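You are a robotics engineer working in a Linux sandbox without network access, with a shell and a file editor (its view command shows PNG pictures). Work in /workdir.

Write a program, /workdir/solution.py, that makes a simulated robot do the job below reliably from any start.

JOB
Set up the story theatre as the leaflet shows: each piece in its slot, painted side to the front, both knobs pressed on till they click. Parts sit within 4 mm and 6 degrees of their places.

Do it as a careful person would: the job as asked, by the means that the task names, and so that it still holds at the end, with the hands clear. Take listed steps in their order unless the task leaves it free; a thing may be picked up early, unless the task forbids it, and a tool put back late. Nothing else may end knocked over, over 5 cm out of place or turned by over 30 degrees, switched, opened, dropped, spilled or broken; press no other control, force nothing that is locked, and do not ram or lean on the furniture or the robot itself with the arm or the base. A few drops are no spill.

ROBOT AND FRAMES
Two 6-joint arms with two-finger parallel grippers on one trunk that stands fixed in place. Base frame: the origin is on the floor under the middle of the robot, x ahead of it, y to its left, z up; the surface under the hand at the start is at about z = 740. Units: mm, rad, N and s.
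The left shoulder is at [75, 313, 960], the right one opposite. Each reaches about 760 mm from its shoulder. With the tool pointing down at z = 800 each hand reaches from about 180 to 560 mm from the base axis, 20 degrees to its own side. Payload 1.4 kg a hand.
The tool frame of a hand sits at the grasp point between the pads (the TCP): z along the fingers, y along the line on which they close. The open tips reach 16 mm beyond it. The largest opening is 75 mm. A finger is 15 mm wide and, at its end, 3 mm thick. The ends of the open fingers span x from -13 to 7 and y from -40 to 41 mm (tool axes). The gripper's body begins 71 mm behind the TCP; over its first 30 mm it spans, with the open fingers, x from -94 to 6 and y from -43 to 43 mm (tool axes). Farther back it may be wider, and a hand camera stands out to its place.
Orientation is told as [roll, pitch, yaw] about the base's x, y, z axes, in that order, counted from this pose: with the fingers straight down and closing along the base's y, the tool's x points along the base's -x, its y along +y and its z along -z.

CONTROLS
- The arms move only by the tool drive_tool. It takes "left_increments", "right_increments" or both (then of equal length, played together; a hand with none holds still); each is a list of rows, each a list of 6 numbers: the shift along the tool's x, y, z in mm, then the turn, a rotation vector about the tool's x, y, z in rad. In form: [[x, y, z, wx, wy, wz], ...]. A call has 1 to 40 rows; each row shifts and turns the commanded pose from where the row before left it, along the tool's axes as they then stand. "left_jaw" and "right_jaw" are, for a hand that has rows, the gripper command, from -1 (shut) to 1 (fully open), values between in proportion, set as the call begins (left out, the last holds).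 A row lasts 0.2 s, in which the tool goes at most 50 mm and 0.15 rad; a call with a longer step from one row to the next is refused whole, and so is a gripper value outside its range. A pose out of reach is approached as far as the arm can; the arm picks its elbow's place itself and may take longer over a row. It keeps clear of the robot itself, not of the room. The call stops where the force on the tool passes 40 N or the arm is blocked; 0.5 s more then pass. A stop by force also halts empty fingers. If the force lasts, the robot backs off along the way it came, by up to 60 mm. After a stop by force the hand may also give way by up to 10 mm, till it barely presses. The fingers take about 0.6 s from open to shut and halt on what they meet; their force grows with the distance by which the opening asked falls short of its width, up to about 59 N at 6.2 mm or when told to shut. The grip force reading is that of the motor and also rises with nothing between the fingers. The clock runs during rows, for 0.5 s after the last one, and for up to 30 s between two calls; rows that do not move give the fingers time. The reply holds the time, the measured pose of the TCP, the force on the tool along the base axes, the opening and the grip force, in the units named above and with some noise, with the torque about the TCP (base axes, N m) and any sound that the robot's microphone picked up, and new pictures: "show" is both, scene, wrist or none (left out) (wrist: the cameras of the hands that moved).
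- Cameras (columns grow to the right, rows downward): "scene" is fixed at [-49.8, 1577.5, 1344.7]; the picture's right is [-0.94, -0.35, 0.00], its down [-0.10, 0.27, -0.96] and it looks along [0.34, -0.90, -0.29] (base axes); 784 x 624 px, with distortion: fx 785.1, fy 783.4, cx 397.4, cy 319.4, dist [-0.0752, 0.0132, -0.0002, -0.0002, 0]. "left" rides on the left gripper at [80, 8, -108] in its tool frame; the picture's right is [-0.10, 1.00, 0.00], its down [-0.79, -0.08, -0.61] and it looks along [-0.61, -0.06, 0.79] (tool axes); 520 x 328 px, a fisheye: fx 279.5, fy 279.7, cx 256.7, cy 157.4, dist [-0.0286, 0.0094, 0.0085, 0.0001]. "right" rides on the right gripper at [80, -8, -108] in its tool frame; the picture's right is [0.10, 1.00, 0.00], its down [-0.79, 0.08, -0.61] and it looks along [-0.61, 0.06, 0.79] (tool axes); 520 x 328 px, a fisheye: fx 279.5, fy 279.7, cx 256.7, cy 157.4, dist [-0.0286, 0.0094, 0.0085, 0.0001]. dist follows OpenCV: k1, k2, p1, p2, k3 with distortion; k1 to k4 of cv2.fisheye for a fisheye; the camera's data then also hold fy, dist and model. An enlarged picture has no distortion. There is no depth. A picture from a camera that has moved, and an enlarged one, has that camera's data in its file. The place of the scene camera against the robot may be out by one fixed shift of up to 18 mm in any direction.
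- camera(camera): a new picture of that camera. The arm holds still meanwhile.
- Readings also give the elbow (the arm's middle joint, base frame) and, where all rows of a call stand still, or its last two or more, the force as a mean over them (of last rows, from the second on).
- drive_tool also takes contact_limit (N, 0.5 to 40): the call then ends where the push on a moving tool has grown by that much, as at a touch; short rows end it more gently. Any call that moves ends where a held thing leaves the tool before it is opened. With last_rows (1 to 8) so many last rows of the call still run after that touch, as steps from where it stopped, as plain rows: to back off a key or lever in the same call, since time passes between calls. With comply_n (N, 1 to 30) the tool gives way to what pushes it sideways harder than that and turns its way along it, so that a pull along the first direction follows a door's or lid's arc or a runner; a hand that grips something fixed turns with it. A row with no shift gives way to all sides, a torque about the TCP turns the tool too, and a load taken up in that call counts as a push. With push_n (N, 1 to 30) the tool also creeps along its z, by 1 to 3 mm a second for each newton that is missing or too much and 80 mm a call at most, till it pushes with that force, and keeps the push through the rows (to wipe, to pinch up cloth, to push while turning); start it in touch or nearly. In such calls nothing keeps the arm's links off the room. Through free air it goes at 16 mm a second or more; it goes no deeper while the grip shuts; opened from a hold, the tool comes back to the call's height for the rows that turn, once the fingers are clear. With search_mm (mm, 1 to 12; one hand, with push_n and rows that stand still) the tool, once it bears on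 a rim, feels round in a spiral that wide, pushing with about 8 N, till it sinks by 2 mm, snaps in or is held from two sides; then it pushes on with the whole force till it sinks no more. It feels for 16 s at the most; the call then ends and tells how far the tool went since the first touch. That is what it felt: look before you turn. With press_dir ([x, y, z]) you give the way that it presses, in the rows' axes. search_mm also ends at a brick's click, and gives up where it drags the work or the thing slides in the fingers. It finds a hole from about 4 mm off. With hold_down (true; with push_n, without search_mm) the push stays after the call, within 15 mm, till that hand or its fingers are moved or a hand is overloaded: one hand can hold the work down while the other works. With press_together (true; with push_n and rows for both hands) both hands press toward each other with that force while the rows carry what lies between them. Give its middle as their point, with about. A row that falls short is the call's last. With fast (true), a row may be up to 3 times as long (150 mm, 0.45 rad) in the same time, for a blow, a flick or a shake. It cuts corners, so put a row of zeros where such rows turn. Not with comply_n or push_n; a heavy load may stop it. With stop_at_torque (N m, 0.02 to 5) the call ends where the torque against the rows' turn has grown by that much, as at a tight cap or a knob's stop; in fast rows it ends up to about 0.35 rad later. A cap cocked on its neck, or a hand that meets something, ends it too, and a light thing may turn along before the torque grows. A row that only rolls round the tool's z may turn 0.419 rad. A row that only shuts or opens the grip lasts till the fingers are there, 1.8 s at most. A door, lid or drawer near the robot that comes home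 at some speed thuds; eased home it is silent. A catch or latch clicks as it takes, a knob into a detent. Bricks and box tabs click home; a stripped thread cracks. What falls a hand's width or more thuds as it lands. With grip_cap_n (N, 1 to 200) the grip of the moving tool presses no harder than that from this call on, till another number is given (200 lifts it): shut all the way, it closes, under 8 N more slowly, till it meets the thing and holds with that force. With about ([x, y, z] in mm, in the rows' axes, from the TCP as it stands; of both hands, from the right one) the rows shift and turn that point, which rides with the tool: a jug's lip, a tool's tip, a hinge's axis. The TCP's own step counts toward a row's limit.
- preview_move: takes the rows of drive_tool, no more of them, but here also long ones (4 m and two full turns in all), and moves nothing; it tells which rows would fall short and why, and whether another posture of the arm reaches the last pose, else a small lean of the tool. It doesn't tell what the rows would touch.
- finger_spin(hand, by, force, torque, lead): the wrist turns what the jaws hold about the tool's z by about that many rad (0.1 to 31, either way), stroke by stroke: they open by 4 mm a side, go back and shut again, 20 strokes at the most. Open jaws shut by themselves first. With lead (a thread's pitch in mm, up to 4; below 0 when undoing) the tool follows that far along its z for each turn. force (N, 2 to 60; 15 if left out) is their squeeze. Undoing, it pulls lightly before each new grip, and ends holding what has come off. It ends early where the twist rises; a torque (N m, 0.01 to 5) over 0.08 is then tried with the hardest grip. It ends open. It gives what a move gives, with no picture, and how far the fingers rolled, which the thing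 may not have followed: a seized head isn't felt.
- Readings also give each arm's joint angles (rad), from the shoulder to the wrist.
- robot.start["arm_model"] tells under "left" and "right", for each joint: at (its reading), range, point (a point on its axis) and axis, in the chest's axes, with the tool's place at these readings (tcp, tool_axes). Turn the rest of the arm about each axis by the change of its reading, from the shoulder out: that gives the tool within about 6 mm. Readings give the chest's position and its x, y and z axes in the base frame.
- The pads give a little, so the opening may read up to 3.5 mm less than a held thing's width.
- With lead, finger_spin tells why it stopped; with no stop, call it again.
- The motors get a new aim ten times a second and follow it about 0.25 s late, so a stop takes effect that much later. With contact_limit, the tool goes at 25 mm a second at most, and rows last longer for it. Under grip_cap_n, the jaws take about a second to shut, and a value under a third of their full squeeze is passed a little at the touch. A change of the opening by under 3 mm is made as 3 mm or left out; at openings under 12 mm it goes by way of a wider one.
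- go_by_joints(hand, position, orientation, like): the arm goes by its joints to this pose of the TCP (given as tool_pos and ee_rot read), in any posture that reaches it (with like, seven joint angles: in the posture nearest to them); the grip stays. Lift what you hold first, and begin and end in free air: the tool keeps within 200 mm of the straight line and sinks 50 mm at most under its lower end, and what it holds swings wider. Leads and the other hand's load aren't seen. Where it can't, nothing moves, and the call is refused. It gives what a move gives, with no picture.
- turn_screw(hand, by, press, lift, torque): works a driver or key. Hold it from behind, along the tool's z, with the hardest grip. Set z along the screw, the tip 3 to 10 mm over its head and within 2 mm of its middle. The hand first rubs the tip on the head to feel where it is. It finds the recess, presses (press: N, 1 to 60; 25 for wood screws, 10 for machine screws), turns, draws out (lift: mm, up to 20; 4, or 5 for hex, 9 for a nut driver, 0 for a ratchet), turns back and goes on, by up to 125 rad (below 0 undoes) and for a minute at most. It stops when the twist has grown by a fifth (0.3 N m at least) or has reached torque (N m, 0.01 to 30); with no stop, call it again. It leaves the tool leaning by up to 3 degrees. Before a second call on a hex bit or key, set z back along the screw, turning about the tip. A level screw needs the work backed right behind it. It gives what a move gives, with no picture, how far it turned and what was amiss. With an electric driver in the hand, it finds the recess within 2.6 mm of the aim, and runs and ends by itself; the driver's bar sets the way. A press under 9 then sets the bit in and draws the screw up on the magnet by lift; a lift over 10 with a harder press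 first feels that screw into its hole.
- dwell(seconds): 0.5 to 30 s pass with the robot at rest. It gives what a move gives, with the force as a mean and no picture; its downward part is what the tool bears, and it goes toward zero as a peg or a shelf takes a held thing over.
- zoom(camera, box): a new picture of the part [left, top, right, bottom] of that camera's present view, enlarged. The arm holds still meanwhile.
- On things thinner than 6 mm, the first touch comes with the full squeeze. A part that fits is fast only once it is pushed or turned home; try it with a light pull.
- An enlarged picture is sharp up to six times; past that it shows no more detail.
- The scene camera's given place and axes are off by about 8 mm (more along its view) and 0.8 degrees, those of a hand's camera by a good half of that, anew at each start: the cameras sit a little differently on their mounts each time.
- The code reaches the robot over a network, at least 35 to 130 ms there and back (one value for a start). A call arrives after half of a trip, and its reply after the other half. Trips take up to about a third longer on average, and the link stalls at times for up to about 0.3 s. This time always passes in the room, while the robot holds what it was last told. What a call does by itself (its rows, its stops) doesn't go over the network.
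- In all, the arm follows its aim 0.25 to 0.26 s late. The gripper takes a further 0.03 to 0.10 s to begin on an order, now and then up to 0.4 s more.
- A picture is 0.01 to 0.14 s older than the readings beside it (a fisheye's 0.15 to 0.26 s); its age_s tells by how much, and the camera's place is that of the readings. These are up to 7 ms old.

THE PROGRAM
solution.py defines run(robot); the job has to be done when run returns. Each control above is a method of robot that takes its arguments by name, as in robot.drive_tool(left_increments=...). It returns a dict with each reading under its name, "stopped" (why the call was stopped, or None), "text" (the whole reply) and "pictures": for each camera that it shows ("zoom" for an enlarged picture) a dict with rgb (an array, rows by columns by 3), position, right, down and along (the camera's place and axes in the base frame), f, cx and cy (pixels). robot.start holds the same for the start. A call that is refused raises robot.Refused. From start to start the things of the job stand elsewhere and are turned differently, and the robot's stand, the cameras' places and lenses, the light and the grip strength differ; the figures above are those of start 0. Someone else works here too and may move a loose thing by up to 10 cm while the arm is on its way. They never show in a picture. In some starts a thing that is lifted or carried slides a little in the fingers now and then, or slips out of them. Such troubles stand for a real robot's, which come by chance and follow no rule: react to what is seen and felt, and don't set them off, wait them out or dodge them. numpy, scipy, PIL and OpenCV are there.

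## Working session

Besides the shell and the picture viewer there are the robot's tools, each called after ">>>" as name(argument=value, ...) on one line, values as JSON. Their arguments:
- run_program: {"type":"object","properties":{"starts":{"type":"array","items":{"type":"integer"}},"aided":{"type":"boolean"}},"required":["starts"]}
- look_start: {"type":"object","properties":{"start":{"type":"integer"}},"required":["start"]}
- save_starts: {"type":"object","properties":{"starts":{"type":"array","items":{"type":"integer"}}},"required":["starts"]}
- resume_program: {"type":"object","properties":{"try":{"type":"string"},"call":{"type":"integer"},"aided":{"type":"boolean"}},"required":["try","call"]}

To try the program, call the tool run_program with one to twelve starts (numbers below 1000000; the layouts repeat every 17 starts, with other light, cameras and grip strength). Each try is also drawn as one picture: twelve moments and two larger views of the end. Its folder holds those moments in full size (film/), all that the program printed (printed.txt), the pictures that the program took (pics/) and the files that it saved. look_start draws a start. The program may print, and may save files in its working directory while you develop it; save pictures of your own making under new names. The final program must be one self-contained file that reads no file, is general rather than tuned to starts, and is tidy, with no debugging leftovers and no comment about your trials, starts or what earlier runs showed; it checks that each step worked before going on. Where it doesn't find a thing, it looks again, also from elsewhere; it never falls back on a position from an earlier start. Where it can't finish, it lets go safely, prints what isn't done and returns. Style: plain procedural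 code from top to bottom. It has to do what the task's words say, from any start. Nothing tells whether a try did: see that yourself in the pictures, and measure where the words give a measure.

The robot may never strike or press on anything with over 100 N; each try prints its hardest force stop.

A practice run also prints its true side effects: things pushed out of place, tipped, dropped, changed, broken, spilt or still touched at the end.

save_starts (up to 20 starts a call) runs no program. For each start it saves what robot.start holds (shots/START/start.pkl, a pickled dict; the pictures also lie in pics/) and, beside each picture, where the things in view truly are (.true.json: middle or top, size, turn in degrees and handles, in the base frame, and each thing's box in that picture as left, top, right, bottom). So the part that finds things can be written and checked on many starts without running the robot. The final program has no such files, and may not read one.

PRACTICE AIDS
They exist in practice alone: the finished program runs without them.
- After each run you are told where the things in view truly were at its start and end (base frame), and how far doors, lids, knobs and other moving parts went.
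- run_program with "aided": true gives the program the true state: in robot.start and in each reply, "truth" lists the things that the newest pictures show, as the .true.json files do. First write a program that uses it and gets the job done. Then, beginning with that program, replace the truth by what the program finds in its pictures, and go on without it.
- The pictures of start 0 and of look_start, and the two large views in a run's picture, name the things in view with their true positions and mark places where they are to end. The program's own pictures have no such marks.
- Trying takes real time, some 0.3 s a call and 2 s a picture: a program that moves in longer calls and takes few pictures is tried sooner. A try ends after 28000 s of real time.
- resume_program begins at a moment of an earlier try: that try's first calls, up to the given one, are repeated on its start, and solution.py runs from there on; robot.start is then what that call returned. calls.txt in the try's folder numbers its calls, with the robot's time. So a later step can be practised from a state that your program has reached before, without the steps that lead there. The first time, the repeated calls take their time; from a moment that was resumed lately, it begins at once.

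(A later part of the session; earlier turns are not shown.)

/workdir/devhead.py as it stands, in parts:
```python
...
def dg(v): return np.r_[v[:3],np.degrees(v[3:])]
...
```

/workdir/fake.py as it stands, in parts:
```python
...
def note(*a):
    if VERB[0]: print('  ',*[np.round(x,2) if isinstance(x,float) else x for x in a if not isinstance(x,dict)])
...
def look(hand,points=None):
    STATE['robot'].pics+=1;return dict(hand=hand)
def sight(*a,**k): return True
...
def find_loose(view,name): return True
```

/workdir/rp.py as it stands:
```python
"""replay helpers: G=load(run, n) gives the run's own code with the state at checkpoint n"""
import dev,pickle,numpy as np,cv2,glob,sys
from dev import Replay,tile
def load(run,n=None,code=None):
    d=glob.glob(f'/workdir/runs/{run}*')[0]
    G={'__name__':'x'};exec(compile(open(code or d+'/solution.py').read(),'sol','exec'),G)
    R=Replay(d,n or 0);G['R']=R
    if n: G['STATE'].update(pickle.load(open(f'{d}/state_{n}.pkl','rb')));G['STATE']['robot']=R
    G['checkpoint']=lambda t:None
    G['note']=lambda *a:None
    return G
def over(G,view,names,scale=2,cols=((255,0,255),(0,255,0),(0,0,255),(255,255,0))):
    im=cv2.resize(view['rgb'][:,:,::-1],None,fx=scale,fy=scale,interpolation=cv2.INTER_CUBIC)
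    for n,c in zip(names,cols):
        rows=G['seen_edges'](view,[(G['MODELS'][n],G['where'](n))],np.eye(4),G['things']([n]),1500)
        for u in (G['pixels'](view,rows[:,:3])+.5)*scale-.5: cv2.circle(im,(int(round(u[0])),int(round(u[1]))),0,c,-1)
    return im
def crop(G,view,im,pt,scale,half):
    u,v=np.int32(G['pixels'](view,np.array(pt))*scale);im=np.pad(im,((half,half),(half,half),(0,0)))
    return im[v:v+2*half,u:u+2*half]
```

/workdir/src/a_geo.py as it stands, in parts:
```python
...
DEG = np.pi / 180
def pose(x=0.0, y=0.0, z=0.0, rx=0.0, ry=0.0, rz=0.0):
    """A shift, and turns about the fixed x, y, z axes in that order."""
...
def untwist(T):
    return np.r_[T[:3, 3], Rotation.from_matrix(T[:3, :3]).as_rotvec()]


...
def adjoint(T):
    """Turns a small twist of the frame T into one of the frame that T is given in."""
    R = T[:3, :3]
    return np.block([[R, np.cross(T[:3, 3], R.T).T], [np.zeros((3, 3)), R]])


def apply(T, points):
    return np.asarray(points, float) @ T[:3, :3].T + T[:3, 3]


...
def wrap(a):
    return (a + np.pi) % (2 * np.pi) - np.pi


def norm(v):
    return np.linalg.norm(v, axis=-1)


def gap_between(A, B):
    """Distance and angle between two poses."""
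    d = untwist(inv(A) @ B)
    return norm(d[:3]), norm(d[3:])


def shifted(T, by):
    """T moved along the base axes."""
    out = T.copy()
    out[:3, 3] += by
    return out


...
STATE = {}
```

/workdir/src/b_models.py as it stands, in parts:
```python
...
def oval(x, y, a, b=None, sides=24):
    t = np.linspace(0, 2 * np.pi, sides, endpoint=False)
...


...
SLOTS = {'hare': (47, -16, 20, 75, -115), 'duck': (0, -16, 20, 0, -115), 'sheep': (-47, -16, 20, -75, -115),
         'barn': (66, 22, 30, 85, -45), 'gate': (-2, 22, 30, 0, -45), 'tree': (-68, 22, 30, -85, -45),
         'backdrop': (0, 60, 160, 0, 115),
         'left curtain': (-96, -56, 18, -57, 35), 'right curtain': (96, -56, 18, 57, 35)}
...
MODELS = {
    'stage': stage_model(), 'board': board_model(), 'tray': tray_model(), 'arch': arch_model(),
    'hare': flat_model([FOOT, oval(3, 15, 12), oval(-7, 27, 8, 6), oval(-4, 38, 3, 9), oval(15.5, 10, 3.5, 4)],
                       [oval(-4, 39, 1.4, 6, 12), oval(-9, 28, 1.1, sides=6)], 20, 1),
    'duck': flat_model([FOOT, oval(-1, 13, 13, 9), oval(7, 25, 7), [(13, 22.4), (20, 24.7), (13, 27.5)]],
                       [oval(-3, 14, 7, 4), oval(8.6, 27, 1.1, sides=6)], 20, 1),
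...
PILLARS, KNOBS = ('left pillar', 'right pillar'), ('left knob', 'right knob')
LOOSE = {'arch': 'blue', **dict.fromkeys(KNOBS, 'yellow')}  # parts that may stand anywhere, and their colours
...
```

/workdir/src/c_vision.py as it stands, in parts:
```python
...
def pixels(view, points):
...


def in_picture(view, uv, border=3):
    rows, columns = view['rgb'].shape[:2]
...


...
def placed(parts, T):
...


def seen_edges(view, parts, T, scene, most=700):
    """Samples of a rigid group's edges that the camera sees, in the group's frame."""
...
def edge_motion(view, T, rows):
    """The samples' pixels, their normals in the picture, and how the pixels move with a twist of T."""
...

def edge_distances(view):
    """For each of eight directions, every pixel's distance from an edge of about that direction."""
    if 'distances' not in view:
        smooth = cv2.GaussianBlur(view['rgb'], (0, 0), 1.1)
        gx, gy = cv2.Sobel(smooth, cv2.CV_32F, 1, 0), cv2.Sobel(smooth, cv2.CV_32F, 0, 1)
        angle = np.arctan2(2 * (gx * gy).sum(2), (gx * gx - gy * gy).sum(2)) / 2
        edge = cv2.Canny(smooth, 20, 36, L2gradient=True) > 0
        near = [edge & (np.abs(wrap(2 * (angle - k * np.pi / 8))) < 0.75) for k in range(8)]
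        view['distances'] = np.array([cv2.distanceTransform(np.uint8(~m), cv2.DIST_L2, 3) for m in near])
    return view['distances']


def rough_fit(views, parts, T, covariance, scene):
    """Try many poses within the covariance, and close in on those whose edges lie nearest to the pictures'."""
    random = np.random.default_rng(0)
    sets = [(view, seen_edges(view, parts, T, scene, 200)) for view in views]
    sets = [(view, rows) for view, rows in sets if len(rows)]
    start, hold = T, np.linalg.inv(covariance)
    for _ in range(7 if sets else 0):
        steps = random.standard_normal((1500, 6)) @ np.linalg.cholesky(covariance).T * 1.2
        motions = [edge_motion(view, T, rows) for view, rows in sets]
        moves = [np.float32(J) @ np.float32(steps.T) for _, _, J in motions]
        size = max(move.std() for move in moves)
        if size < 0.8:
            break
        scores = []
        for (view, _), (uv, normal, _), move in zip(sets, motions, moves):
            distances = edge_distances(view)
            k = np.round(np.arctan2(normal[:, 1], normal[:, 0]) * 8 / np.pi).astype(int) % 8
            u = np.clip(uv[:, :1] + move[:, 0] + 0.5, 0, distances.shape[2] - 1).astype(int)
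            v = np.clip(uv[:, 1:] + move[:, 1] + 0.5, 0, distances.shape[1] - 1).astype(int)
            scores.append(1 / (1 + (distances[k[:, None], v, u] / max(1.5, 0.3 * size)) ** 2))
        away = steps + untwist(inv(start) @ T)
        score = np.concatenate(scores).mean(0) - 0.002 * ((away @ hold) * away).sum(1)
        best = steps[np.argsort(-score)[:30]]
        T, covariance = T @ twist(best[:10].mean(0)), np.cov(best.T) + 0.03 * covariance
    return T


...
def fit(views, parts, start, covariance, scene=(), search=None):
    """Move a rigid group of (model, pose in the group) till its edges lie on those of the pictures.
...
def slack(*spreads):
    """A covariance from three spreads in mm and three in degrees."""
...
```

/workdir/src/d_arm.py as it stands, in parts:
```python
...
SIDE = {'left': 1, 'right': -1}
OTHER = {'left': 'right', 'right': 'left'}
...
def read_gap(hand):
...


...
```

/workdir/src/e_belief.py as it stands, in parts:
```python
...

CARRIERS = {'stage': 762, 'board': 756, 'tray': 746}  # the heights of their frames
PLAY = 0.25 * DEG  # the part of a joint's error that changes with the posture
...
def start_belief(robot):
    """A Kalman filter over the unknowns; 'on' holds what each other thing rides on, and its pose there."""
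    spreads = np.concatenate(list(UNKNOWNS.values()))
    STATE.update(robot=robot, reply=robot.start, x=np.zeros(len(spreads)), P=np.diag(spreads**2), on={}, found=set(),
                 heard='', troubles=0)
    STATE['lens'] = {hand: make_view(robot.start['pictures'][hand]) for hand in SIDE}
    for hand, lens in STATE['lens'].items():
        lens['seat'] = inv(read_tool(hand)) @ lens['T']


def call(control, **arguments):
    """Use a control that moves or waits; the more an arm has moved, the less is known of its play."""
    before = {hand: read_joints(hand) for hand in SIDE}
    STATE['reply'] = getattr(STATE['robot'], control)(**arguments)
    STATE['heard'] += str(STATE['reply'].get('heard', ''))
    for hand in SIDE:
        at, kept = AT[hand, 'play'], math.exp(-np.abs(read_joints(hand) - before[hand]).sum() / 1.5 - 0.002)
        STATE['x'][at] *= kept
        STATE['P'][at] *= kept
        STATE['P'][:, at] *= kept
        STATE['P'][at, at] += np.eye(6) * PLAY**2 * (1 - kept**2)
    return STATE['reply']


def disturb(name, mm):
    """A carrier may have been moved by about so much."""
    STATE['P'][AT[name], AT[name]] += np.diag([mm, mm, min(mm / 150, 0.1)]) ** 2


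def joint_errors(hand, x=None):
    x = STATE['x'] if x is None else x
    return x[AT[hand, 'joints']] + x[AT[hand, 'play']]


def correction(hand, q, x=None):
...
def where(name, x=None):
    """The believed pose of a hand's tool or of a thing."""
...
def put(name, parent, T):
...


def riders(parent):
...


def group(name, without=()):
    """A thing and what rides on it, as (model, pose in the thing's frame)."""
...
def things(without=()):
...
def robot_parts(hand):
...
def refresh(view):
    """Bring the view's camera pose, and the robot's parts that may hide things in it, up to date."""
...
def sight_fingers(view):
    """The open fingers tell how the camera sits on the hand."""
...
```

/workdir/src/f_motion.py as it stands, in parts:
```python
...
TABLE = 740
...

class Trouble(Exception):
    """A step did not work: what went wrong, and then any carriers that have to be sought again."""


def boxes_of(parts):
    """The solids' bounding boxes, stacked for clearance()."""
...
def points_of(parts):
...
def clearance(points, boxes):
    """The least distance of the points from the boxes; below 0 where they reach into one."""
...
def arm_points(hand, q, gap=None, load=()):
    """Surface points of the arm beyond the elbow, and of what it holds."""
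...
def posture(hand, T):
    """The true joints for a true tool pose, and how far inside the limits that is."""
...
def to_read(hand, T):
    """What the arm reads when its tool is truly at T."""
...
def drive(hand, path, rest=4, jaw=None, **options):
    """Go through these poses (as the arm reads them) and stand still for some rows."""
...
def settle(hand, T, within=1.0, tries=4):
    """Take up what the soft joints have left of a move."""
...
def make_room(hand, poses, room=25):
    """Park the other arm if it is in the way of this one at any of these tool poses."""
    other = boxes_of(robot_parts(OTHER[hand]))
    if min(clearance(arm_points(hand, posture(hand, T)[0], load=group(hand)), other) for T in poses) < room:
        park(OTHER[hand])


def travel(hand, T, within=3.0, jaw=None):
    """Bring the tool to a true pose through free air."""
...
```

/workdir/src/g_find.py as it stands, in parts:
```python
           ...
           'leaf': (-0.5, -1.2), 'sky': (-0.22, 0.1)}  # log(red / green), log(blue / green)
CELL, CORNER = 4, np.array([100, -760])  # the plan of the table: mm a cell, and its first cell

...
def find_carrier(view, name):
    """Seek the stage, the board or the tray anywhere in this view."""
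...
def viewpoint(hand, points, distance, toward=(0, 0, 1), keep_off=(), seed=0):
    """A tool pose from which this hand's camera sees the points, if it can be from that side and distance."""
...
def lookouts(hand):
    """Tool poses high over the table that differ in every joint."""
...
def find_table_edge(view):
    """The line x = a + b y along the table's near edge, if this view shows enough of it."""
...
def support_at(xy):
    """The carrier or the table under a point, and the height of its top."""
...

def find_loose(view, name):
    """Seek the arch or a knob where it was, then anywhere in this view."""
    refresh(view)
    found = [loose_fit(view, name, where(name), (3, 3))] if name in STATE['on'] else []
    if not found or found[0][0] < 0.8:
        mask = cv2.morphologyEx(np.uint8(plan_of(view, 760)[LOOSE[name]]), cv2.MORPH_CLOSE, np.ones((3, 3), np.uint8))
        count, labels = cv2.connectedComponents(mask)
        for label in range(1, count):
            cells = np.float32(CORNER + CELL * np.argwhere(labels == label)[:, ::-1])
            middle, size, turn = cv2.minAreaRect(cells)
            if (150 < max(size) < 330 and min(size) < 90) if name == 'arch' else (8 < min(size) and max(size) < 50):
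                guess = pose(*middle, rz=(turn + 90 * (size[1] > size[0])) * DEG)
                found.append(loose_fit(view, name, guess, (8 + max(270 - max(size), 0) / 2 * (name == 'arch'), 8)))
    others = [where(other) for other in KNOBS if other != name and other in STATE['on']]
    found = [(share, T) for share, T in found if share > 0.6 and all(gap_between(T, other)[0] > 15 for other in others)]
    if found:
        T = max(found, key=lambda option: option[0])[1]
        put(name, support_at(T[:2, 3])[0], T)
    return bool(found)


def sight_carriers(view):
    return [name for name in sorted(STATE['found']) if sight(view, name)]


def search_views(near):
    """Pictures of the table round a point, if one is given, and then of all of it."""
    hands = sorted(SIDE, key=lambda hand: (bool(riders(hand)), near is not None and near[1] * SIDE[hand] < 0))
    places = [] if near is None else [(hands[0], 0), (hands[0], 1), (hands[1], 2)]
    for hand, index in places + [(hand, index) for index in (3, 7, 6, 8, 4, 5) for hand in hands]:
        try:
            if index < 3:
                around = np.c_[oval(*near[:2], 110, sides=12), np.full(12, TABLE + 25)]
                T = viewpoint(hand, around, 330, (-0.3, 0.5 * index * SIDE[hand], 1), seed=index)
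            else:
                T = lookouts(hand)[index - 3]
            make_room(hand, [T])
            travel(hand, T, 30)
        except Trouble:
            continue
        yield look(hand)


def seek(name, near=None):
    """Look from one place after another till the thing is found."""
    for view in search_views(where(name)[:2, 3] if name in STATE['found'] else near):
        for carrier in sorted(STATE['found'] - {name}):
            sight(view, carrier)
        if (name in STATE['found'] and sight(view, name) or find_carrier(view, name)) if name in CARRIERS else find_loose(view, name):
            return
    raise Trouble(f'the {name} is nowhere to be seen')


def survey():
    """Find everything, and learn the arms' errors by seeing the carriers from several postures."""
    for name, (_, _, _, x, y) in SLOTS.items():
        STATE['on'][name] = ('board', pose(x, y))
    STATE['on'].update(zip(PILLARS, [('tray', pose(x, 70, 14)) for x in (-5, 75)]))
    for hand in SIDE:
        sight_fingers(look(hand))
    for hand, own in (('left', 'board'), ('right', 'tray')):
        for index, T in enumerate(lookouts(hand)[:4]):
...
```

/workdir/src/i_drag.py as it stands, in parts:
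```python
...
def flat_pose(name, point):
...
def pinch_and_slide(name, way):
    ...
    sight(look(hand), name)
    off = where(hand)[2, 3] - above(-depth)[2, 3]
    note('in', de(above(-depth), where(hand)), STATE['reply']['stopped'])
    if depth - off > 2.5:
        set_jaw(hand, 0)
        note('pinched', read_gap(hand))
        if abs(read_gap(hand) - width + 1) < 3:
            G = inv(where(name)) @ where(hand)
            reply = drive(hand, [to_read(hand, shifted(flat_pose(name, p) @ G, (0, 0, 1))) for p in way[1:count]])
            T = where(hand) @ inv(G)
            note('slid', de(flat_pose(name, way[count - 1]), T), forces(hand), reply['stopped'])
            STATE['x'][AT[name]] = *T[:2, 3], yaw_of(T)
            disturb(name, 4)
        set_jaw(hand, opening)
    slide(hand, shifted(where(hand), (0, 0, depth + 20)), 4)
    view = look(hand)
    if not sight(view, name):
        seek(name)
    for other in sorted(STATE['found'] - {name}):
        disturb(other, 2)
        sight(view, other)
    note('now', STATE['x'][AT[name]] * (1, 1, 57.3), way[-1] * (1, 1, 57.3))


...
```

View /workdir/v/a.png

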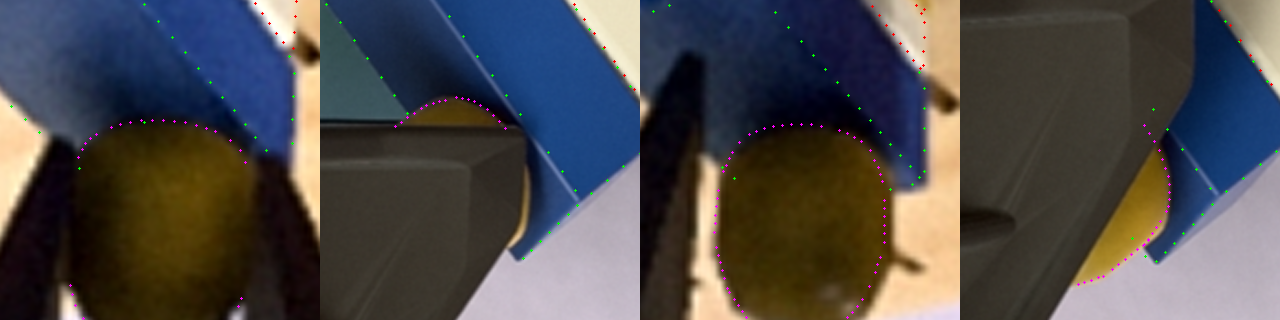

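```bash
cd /workdir && cp -r src src_020
python - <<'E'
import re
def sub(f,a,b,n=1):
    s=open('src/'+f).read();assert s.count(a)>=1,(f,a);open('src/'+f,'w').write(s.replace(a,b) if n==0 else s.replace(a,b,n))
# belief
sub('e_belief.py','''CARRIERS = {''','''class Trouble(Exception):
    """A step did not work: what went wrong, and then any carriers that have to be sought again."""


CARRIERS = {''')
sub('f_motion.py','''

class Trouble(Exception):
    """A step did not work: what went wrong, and then any carriers that have to be sought again."""
''','')
sub('e_belief.py','''on={}, found=set(),
                 heard='', troubles=0)''','''on={}, found=set(),
                 lost={}, fallen=set(), clicked=set(), width={}, heard='', troubles=0)''')
sub('e_belief.py','''        STATE['P'][at, at] += np.eye(6) * PLAY**2 * (1 - kept**2)
    return STATE['reply']
''','''        STATE['P'][at, at] += np.eye(6) * PLAY**2 * (1 - kept**2)
    for hand in SIDE:
        for name in riders(hand):
            if read_gap(hand) < STATE['width'][hand] - 5:
                lose(name)
                raise Trouble(f'the {name} has slipped out')
    return STATE['reply']


def lose(name):
    """Forget where a part is, but for where it was last."""
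    STATE['lost'][name] = where(name)
    del STATE['on'][name]
''')
sub('f_motion.py','''    """Park the other arm if it is in the way of this one at any of these tool poses."""
    other = boxes_of(robot_parts(OTHER[hand]))
    if min(''','''    """Park the other arm if it is empty and in the way of this one at any of these tool poses."""
    other = boxes_of(robot_parts(OTHER[hand]))
    if not riders(OTHER[hand]) and min(''')
sub('f_motion.py','''min(clearance(arm_points(hand, posture(hand, T)[0], load=group(hand)), other) for T in poses) < room:''','''min(
            clearance(arm_points(hand, posture(hand, T)[0], load=group(hand)), other) for T in poses) < room:''')
sub('i_drag.py','''            reply = drive(hand, [to_read(hand, shifted(flat_pose(name, p) @ G, (0, 0, 1))) for p in way[1:count]])
''','''            poses = [shifted(flat_pose(name, point) @ G, (0, 0, 1)) for point in way[1:count]]
            reply = drive(hand, [to_read(hand, T) for T in poses])
            if not reply['stopped'] and gap_between(where(hand), poses[-1])[0] < 30:
                settle(hand, poses[-1], 6, 1)
''')
s=open('src/g_find.py').read()
a=s.index('def sight_carriers');
s=s[:a]+'''def sight_carriers(view):
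    return [name for name in sorted(STATE['found']) if sight(view, name)]


def new_edges(view):
    """For each of eight directions, how near each pixel is to an edge that no known thing accounts for."""
    eye, size = view['T'][:3, 3], view['f'] / 300
    covered, known = np.zeros((2, *view['rgb'].shape[:2]), np.uint8)
    for model, T in things(CARRIERS) + placed(view['robot'], view['T']):
        for solid in model['solids']:
            corners = apply(T @ solid['T'], [(*xy, z) for xy in solid['polygon'] for z in solid['span']])
            if ((corners - eye) @ view['T'][:3, 2]).min() > 20:
                cv2.fillConvexPoly(covered, cv2.convexHull(np.int32(pixels(view, corners))), 1)
    for name in STATE['found']:
        for u, v in np.int32(pixels(view, apply(where(name), MODELS[name]['edges'][:, :3]))):
            cv2.circle(known, (u, v), round(2.3 * size), 1, -1)
    covered = cv2.dilate(covered, np.ones((int(3 * size), int(3 * size)), np.uint8))
    nearness = 1 / (1 + (distances_from_edges(view['rgb'], (covered | known) == 0) / (2.5 * size)) ** 2)
    return np.where(covered > 0, np.float32(0.3), nearness)


def edge_evidence(views, name, T, shifts):
    """How well a part at T, moved by each of the shifts, lies on new edges."""
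    total = np.zeros(len(shifts))
    for view in views:
        rows = seen_edges(view, group(name), T, [], 60)
        if len(rows):
            uv = pixels(view, np.float32(apply(T, rows[:, :3]) + shifts[:, None]))
            inner = in_picture(view, uv)
            u, v = np.int32(uv * inner[..., None] + 0.5).transpose(2, 0, 1)
            total += np.where(inner, view['new'][direction_of(edge_motion(view, T, rows)[1]), v, u], 0.2).mean(1)
    return total / len(views)


def find_fallen(views, name, near, reach):
    """Seek a part that may lie or lean in any way round a point."""
    model, guesses, found = MODELS[name], [], []
    for view in views:
        view['new'] = new_edges(refresh(view))
    middle, steps = (model['low'] + model['high']) / 2, np.arange(-reach, reach, 4)
    spots = np.array([(x, y, support_at(near + (x, y))[1] - TABLE) for x in steps for y in steps if math.hypot(x, y) < reach])
    for tilt in TUMBLES[name]:
        for yaw in np.linspace(0, 2 * np.pi, int(norm(model['high'] - middle) * 0.7) + 12, endpoint=False):
            T = pose(*near, rx=tilt * DEG, rz=yaw) @ pose(*-middle)
            T[2, 3] += TABLE - apply(T, model['points'])[:, 2].min()
            scores = edge_evidence(views, name, T, spots)
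            guesses.append((scores.max(), shifted(T, spots[scores.argmax()])))
    about_middle, tried = adjoint(pose(*middle)), []
    for _, guess in sorted(guesses, key=lambda guess: -guess[0]):
        if len(tried) < 12 and all(gap_between(guess, T)[0] > 12 or gap_between(guess, T)[1] > 0.3 for T in tried):
            tried.append(guess)
            T = guess
            for size in (1, 0.4):
                spread = about_middle @ slack(3, 3, 3, 9, 9, 9) @ about_middle.T * size**2
                T, share, _ = fit(views, group(name), T, spread, things())
            found.append((share * edge_evidence(views, name, T, np.zeros((1, 3)))[0], T))
            note('  guess', round(_ if np.ndim(_) == 0 else share, 2), round(found[-1][0], 2), dg(untwist(T)))
    score, T = max(found, key=lambda option: option[0])
    note('fallen', name, score, T[:3, 3], T[2, :3])
    if score > 0.35:
        put(name, support_at(apply(T, middle)[:2])[0], T)
        STATE['fallen'].add(name)
    return score > 0.35


def ring_round(point, radius):
    return np.c_[oval(*point, radius, sides=12), np.full(12, TABLE + 25)]


def search_views(near):
    """Pictures of the table round a point, if one is given, and then of all of it, from the empty hands."""
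    hands = sorted((hand for hand in SIDE if not riders(hand)), key=lambda hand: near is not None and near[1] * SIDE[hand] < 0)
    places = [] if near is None else [(hands[0], 0), (hands[0], 1), (hands[-1], 2)]
    for hand, index in places + [(hand, index) for index in (3, 7, 6, 8, 4, 5) for hand in hands]:
        try:
            if index < 3:
                toward = ((-0.1, 0.3, 1), (-0.2, -0.4, 1), (-0.6, 0, 1))[index]
                T = viewpoint(hand, ring_round(near, 90), 310, toward, seed=index + 3 * STATE['troubles'])
            else:
                T = lookouts(hand)[index - 3]
            make_room(hand, [T])
            travel(hand, T, 30, 75)
        except Trouble:
            continue
        yield look(hand)


def seek_carrier(name):
    """Look from one place after another till a carrier is found."""
    for view in search_views(where(name)[:2, 3] if name in STATE['found'] else None):
        for other in sorted(STATE['found'] - {name}):
            sight(view, other)
        if name in STATE['found'] and sight(view, name) or find_carrier(view, name):
            return
    raise Trouble(f'the {name} is nowhere to be seen')


def seek_part(name):
    """Look from one place after another till a lost part is found: first round where it was last, then farther."""
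    if name in STATE['on']:
        return
    near, close, wide = STATE['lost'][name][:2, 3], [], []
    STATE['fallen'].discard(name)
    for view in search_views(near):
        sight_carriers(view)
        wide.append(view)
        if name in LOOSE and find_loose(view, name, 0.7):
            return
        if len(wide) <= 3:
            close.append(look(view['hand'], ring_round(near, 140)))
            if len(close) > 1 and find_fallen(close, name, near, 120):
                return
        if len(wide) in (3, 7) and find_fallen(wide[-3:], name, near, 280):
            return
    raise Trouble(f'the {name} is nowhere to be seen')


def survey():
    """Find everything, and learn the arms' errors by seeing the carriers from several postures."""
    for name, (_, _, _, x, y) in SLOTS.items():
        STATE['on'][name] = ('board', pose(x, y))
    STATE['on'].update(zip(PILLARS, [('tray', pose(x, 70, 14)) for x in (-5, 75)]))
    seen_fingers = {hand: sight_fingers(look(hand)) for hand in SIDE}
    for hand, own in (('left', 'board'), ('right', 'tray')):
        for index, T in enumerate(lookouts(hand)[:4]):
            make_room(hand, [T])
            travel(hand, T, 30)
            view = look(hand)
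            seen_fingers[hand] = seen_fingers[hand] or sight_fingers(view)
            for name in (own, 'stage'):
                if name not in STATE['found'] or not sight(view, name):
                    find_carrier(view, name)
            if index and own in STATE['found']:
                find_table_edge(view)
            for name in LOOSE if 'tray' in STATE['found'] else ():
                find_loose(view, name)
    for name in CARRIERS:
        if name not in STATE['found']:
            seek_carrier(name)
    for name in LOOSE:
        STATE['lost'][name] = where('tray') @ pose(y=-40)
        seek_part(name)
    STATE.setdefault('edge', (points_of(things())[:, 0].min() - 10, 0))
    note(STATE['edge'], {n: dg(untwist(where(n)))[[0, 1, 5]].round() for n in (*CARRIERS, 'arch', *KNOBS)})
'''
s=s.replace('''def find_loose(view, name):
    """Seek the arch or a knob where it was, then anywhere in this view."""''','''def find_loose(view, name, least=0.6):
    """Seek the arch or a knob, standing upright, where it was and then anywhere in this view."""''').replace('if share > 0.6 and all(gap','if share > least and all(gap')
s=s.replace('''CELL, CORNER =''','''# how far a fallen part may be tipped about its x axis, in degrees
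TUMBLES = {**dict.fromkeys(SLOTS, (0, 25, 50, 70, 90, 105, -25, -50, -70, -90, -105)), 'arch': (0, 90),
           **dict.fromkeys(PILLARS, (0, 40, 60, 77, 90, 103)), **dict.fromkeys(KNOBS, (0, 90))}
CELL, CORNER =''')
open('src/g_find.py','w').write(s)
s=open('src/c_vision.py').read()
a=s.index('def edge_distances');b=s.index('def rough_fit')
s=s[:a]+'''def distances_from_edges(rgb, within=True):
    """For each of eight directions, every pixel's distance from an edge of about that direction."""
    smooth = cv2.GaussianBlur(rgb, (0, 0), 1.1)
    gx, gy = cv2.Sobel(smooth, cv2.CV_32F, 1, 0), cv2.Sobel(smooth, cv2.CV_32F, 0, 1)
    angle = np.arctan2(2 * (gx * gy).sum(2), (gx * gx - gy * gy).sum(2)) / 2
    edge = (cv2.Canny(smooth, 20, 36, L2gradient=True) > 0) & within
    near = [edge & (np.abs(wrap(2 * (angle - k * np.pi / 8))) < 0.75) for k in range(8)]
    return np.array([cv2.distanceTransform(np.uint8(~m), cv2.DIST_L2, 3) for m in near]).clip(0, 1000)


def direction_of(normal):
    return np.round(np.arctan2(normal[:, 1], normal[:, 0]) * 8 / np.pi).astype(int) % 8


'''+s[b:]
s=s.replace('''            distances = edge_distances(view)
            k = np.round(np.arctan2(normal[:, 1], normal[:, 0]) * 8 / np.pi).astype(int) % 8
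''','''            if 'distances' not in view:
                view['distances'] = distances_from_edges(view['rgb'])
            distances, k = view['distances'], direction_of(normal)
''')
open('src/c_vision.py','w').write(s)
sub('i_drag.py','        seek(name)','        seek_carrier(name)')
E
cat fake.py | head -70; cat t2.py par.sh
```

```text
"""Kinematic stand-in for the robot: no vision, no physics. Tests the planners."""
exec(open('/workdir/dev.py').read())
import lay,sys,traceback
VERB=[0]
def note(*a):
    if VERB[0]: print('  ',*[np.round(x,2) if isinstance(x,float) else x for x in a if not isinstance(x,dict)])
def de(A,B): return dg(untwist(inv(A)@B))
def checkpoint(t): pass
def forces(h): return 0
class Fake:
    class Refused(Exception): pass
    def __init__(s,i):
        s.start=pickle.load(open(f'/workdir/shots/{i%17}/start.pkl','rb'));s.r={k:v for k,v in s.start.items() if k!='pictures'};s.calls=0;s.pics=0;s.t=0;s.short=0
    def drive_tool(s,**k):
        s.calls+=1;r=dict(s.r);r['stopped']=None
        for h in SIDE:
            if h+'_increments' in k:
                T=pose(*r[h+'_tool_pos'],*r[h+'_ee_rot'])@DOWN
                assert len(k[h+'_increments'])<=40
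                for row in k[h+'_increments']:
                    assert norm(row[:3])<=50 and norm(row[3:])<=.15,row
                    T=T@twist(np.array(row));s.t+=.2
                q,m=inverse(h,T)
                if m<0: s.short+=1;note('SHORT',h,m,q,[f.name for f in traceback.extract_stack()][-6:-3])
                sd=SIDE[h]
                r[h+'_tool_pos']=T[:3,3].tolist();r[h+'_ee_rot']=Rotation.from_matrix((T@inv(DOWN))[:3,:3]).as_euler('xyz').tolist()
                r[h+'_joint angles']=[-sd*q[0],q[1],0,q[2],q[3],sd*q[4]+np.pi/2,sd*q[5]]
                if h+'_jaw' in k:
                    g=(k[h+'_jaw']+1)*37.5;r[h+'_finger_gap']=g if g>0 else r[h+'_finger_gap']-(SPARE if STATE.get('mode')!='pinch' or abs(r[h+'_finger_gap']-24)<.01 else 4.5)-.7
        s.r=r;return r
    def dwell(s,**k): return s.r
def look(hand,points=None):
    STATE['robot'].pics+=1;return dict(hand=hand)
def sight(*a,**k): return True
def sight_thing(*a,**k): return True
_ps=pinch_and_slide
def pinch_and_slide(*a,**k):
    STATE['mode']='pinch'
    try: return _ps(*a,**k)
    finally: STATE['mode']=None
def setup(i,jitter=0):
    rb=Fake(i);STATE.clear();start_belief(rb);rng=np.random.default_rng(i)
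    T=lay.things(i%17);g=lambda n:[t for t in T if t['name']==n]
    P=lambda t,z:pose(*t['centre'][:2],z,rz=t['yaw']*DEG)
    pl=sorted(g('stage pillar'),key=lambda t:-t['centre'][1])[0]
    W={'stage':P(g('theatre stage')[0],0),'board':P(g('meadow backdrop')[0],0)@pose(0,-115),'tray':P(pl,0)@pose(5,-70)}
    for n,X in W.items(): STATE['x'][AT[n]]=*X[:2,3],yaw_of(X);STATE['found'].add(n)
    for name,(_,_,_,x,y) in SLOTS.items(): STATE['on'][name]=('board',pose(x,y))
    STATE['on'].update(zip(PILLARS,[('tray',pose(x,70,14)) for x in (-5,75)]))
    for n,t in zip(('arch',*KNOBS),g('stage arch')+sorted(g('round knob'),key=lambda t:-t['centre'][1])):
        par,z=support_at(t['centre'][:2]);put(n,par,P(t,z))
    STATE['edge']=(min(apply(where(n),MODELS[n]['points'])[:,0].min() for n in (*CARRIERS,"arch"))-35,0)
    return rb
def plan_picture(ways=()):
    im=np.full((560,1300,3),255,np.uint8);f=lambda p:np.int32(np.c_[650-p[:,1],760-p[:,0]])
    def R(n,T,c): cv2.polylines(im,[f(apply(T,np.c_[box(MODELS[n]['low'][0],MODELS[n]['high'][0],MODELS[n]['low'][1],MODELS[n]['high'][1]),np.zeros(4)]))],True,c,2)
    for n,w in ways:
        for p in w[::4]: R(n,flat_pose(n,p),(0,200,0))
    for n in list(STATE['found'])+list(STATE['on']): R(n,where(n),(0,0,0))
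    cv2.line(im,(0,int(760-STATE['edge'][0])),(1300,int(760-STATE['edge'][0])),(0,0,255),2)
    return im

def press(hand,force,moves=(),rest=4,**o):
    name=riders(hand)[0]
    return drive(hand,[read_tool(hand)@T for T in moves],rest)
def fit_part(hand,name):
    if name in SLOTS or name in PILLARS: insert_tab(hand,name,0)
    slide(hand,tool_for(name,goal_of(name)))
def find_loose(view,name): return True
exec(open('fake.py').read())
OUT=[]
def note(*a):
    if a[0]=='pinch': OUT.append(f'P({a[1][0]},{a[3]:.0f},{a[5]}/{a[6]})')
    if a[0]=='way': OUT.append(f'{a[1]}{a[3]:.0f}')
    if a[0]=='grasp' and a[3][0]: OUT.append(f'{a[1][0]}{a[3][1]}/{a[3][4]*100:.0f}')
    if a[0]=='corner': OUT.append(f'{a[2]:.0f}')
    if a[0]=='SHORT': OUT.append('SHORT'+str((round(a[2],2),a[3],a[4])))
for i in eval(sys.argv[1]):
    rb=setup(i);t=time.time();OUT.clear()
    try:
        bring_stage();OUT.append(str(np.round(STATE['x'][AT['stage']]*(1,1,57.3))))
        for name in [*SLOTS,*PILLARS,"arch",*KNOBS]:
            OUT.append(''.join(x[:2] for x in name.split()));install(name)
            if name=='right curtain': put_board_back();OUT.append(str(np.round((STATE['x'][AT['board']]-STATE['board was'])*(1,1,57.3))))
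    except Trouble as e: OUT.append('XXX '+str(e))
    print(i,' '.join(OUT),'|',rb.calls,rb.pics,round(rb.t),round(time.time()-t),flush=True)
export OMP_NUM_THREADS=1 OPENBLAS_NUM_THREADS=1
python3 $1 "range(0,17,2)" > /tmp/o0 2>&1 & python3 $1 "range(1,17,2)" > /tmp/o1 2>&1; wait; cat /tmp/o0 /tmp/o1 | sort -n -s
```

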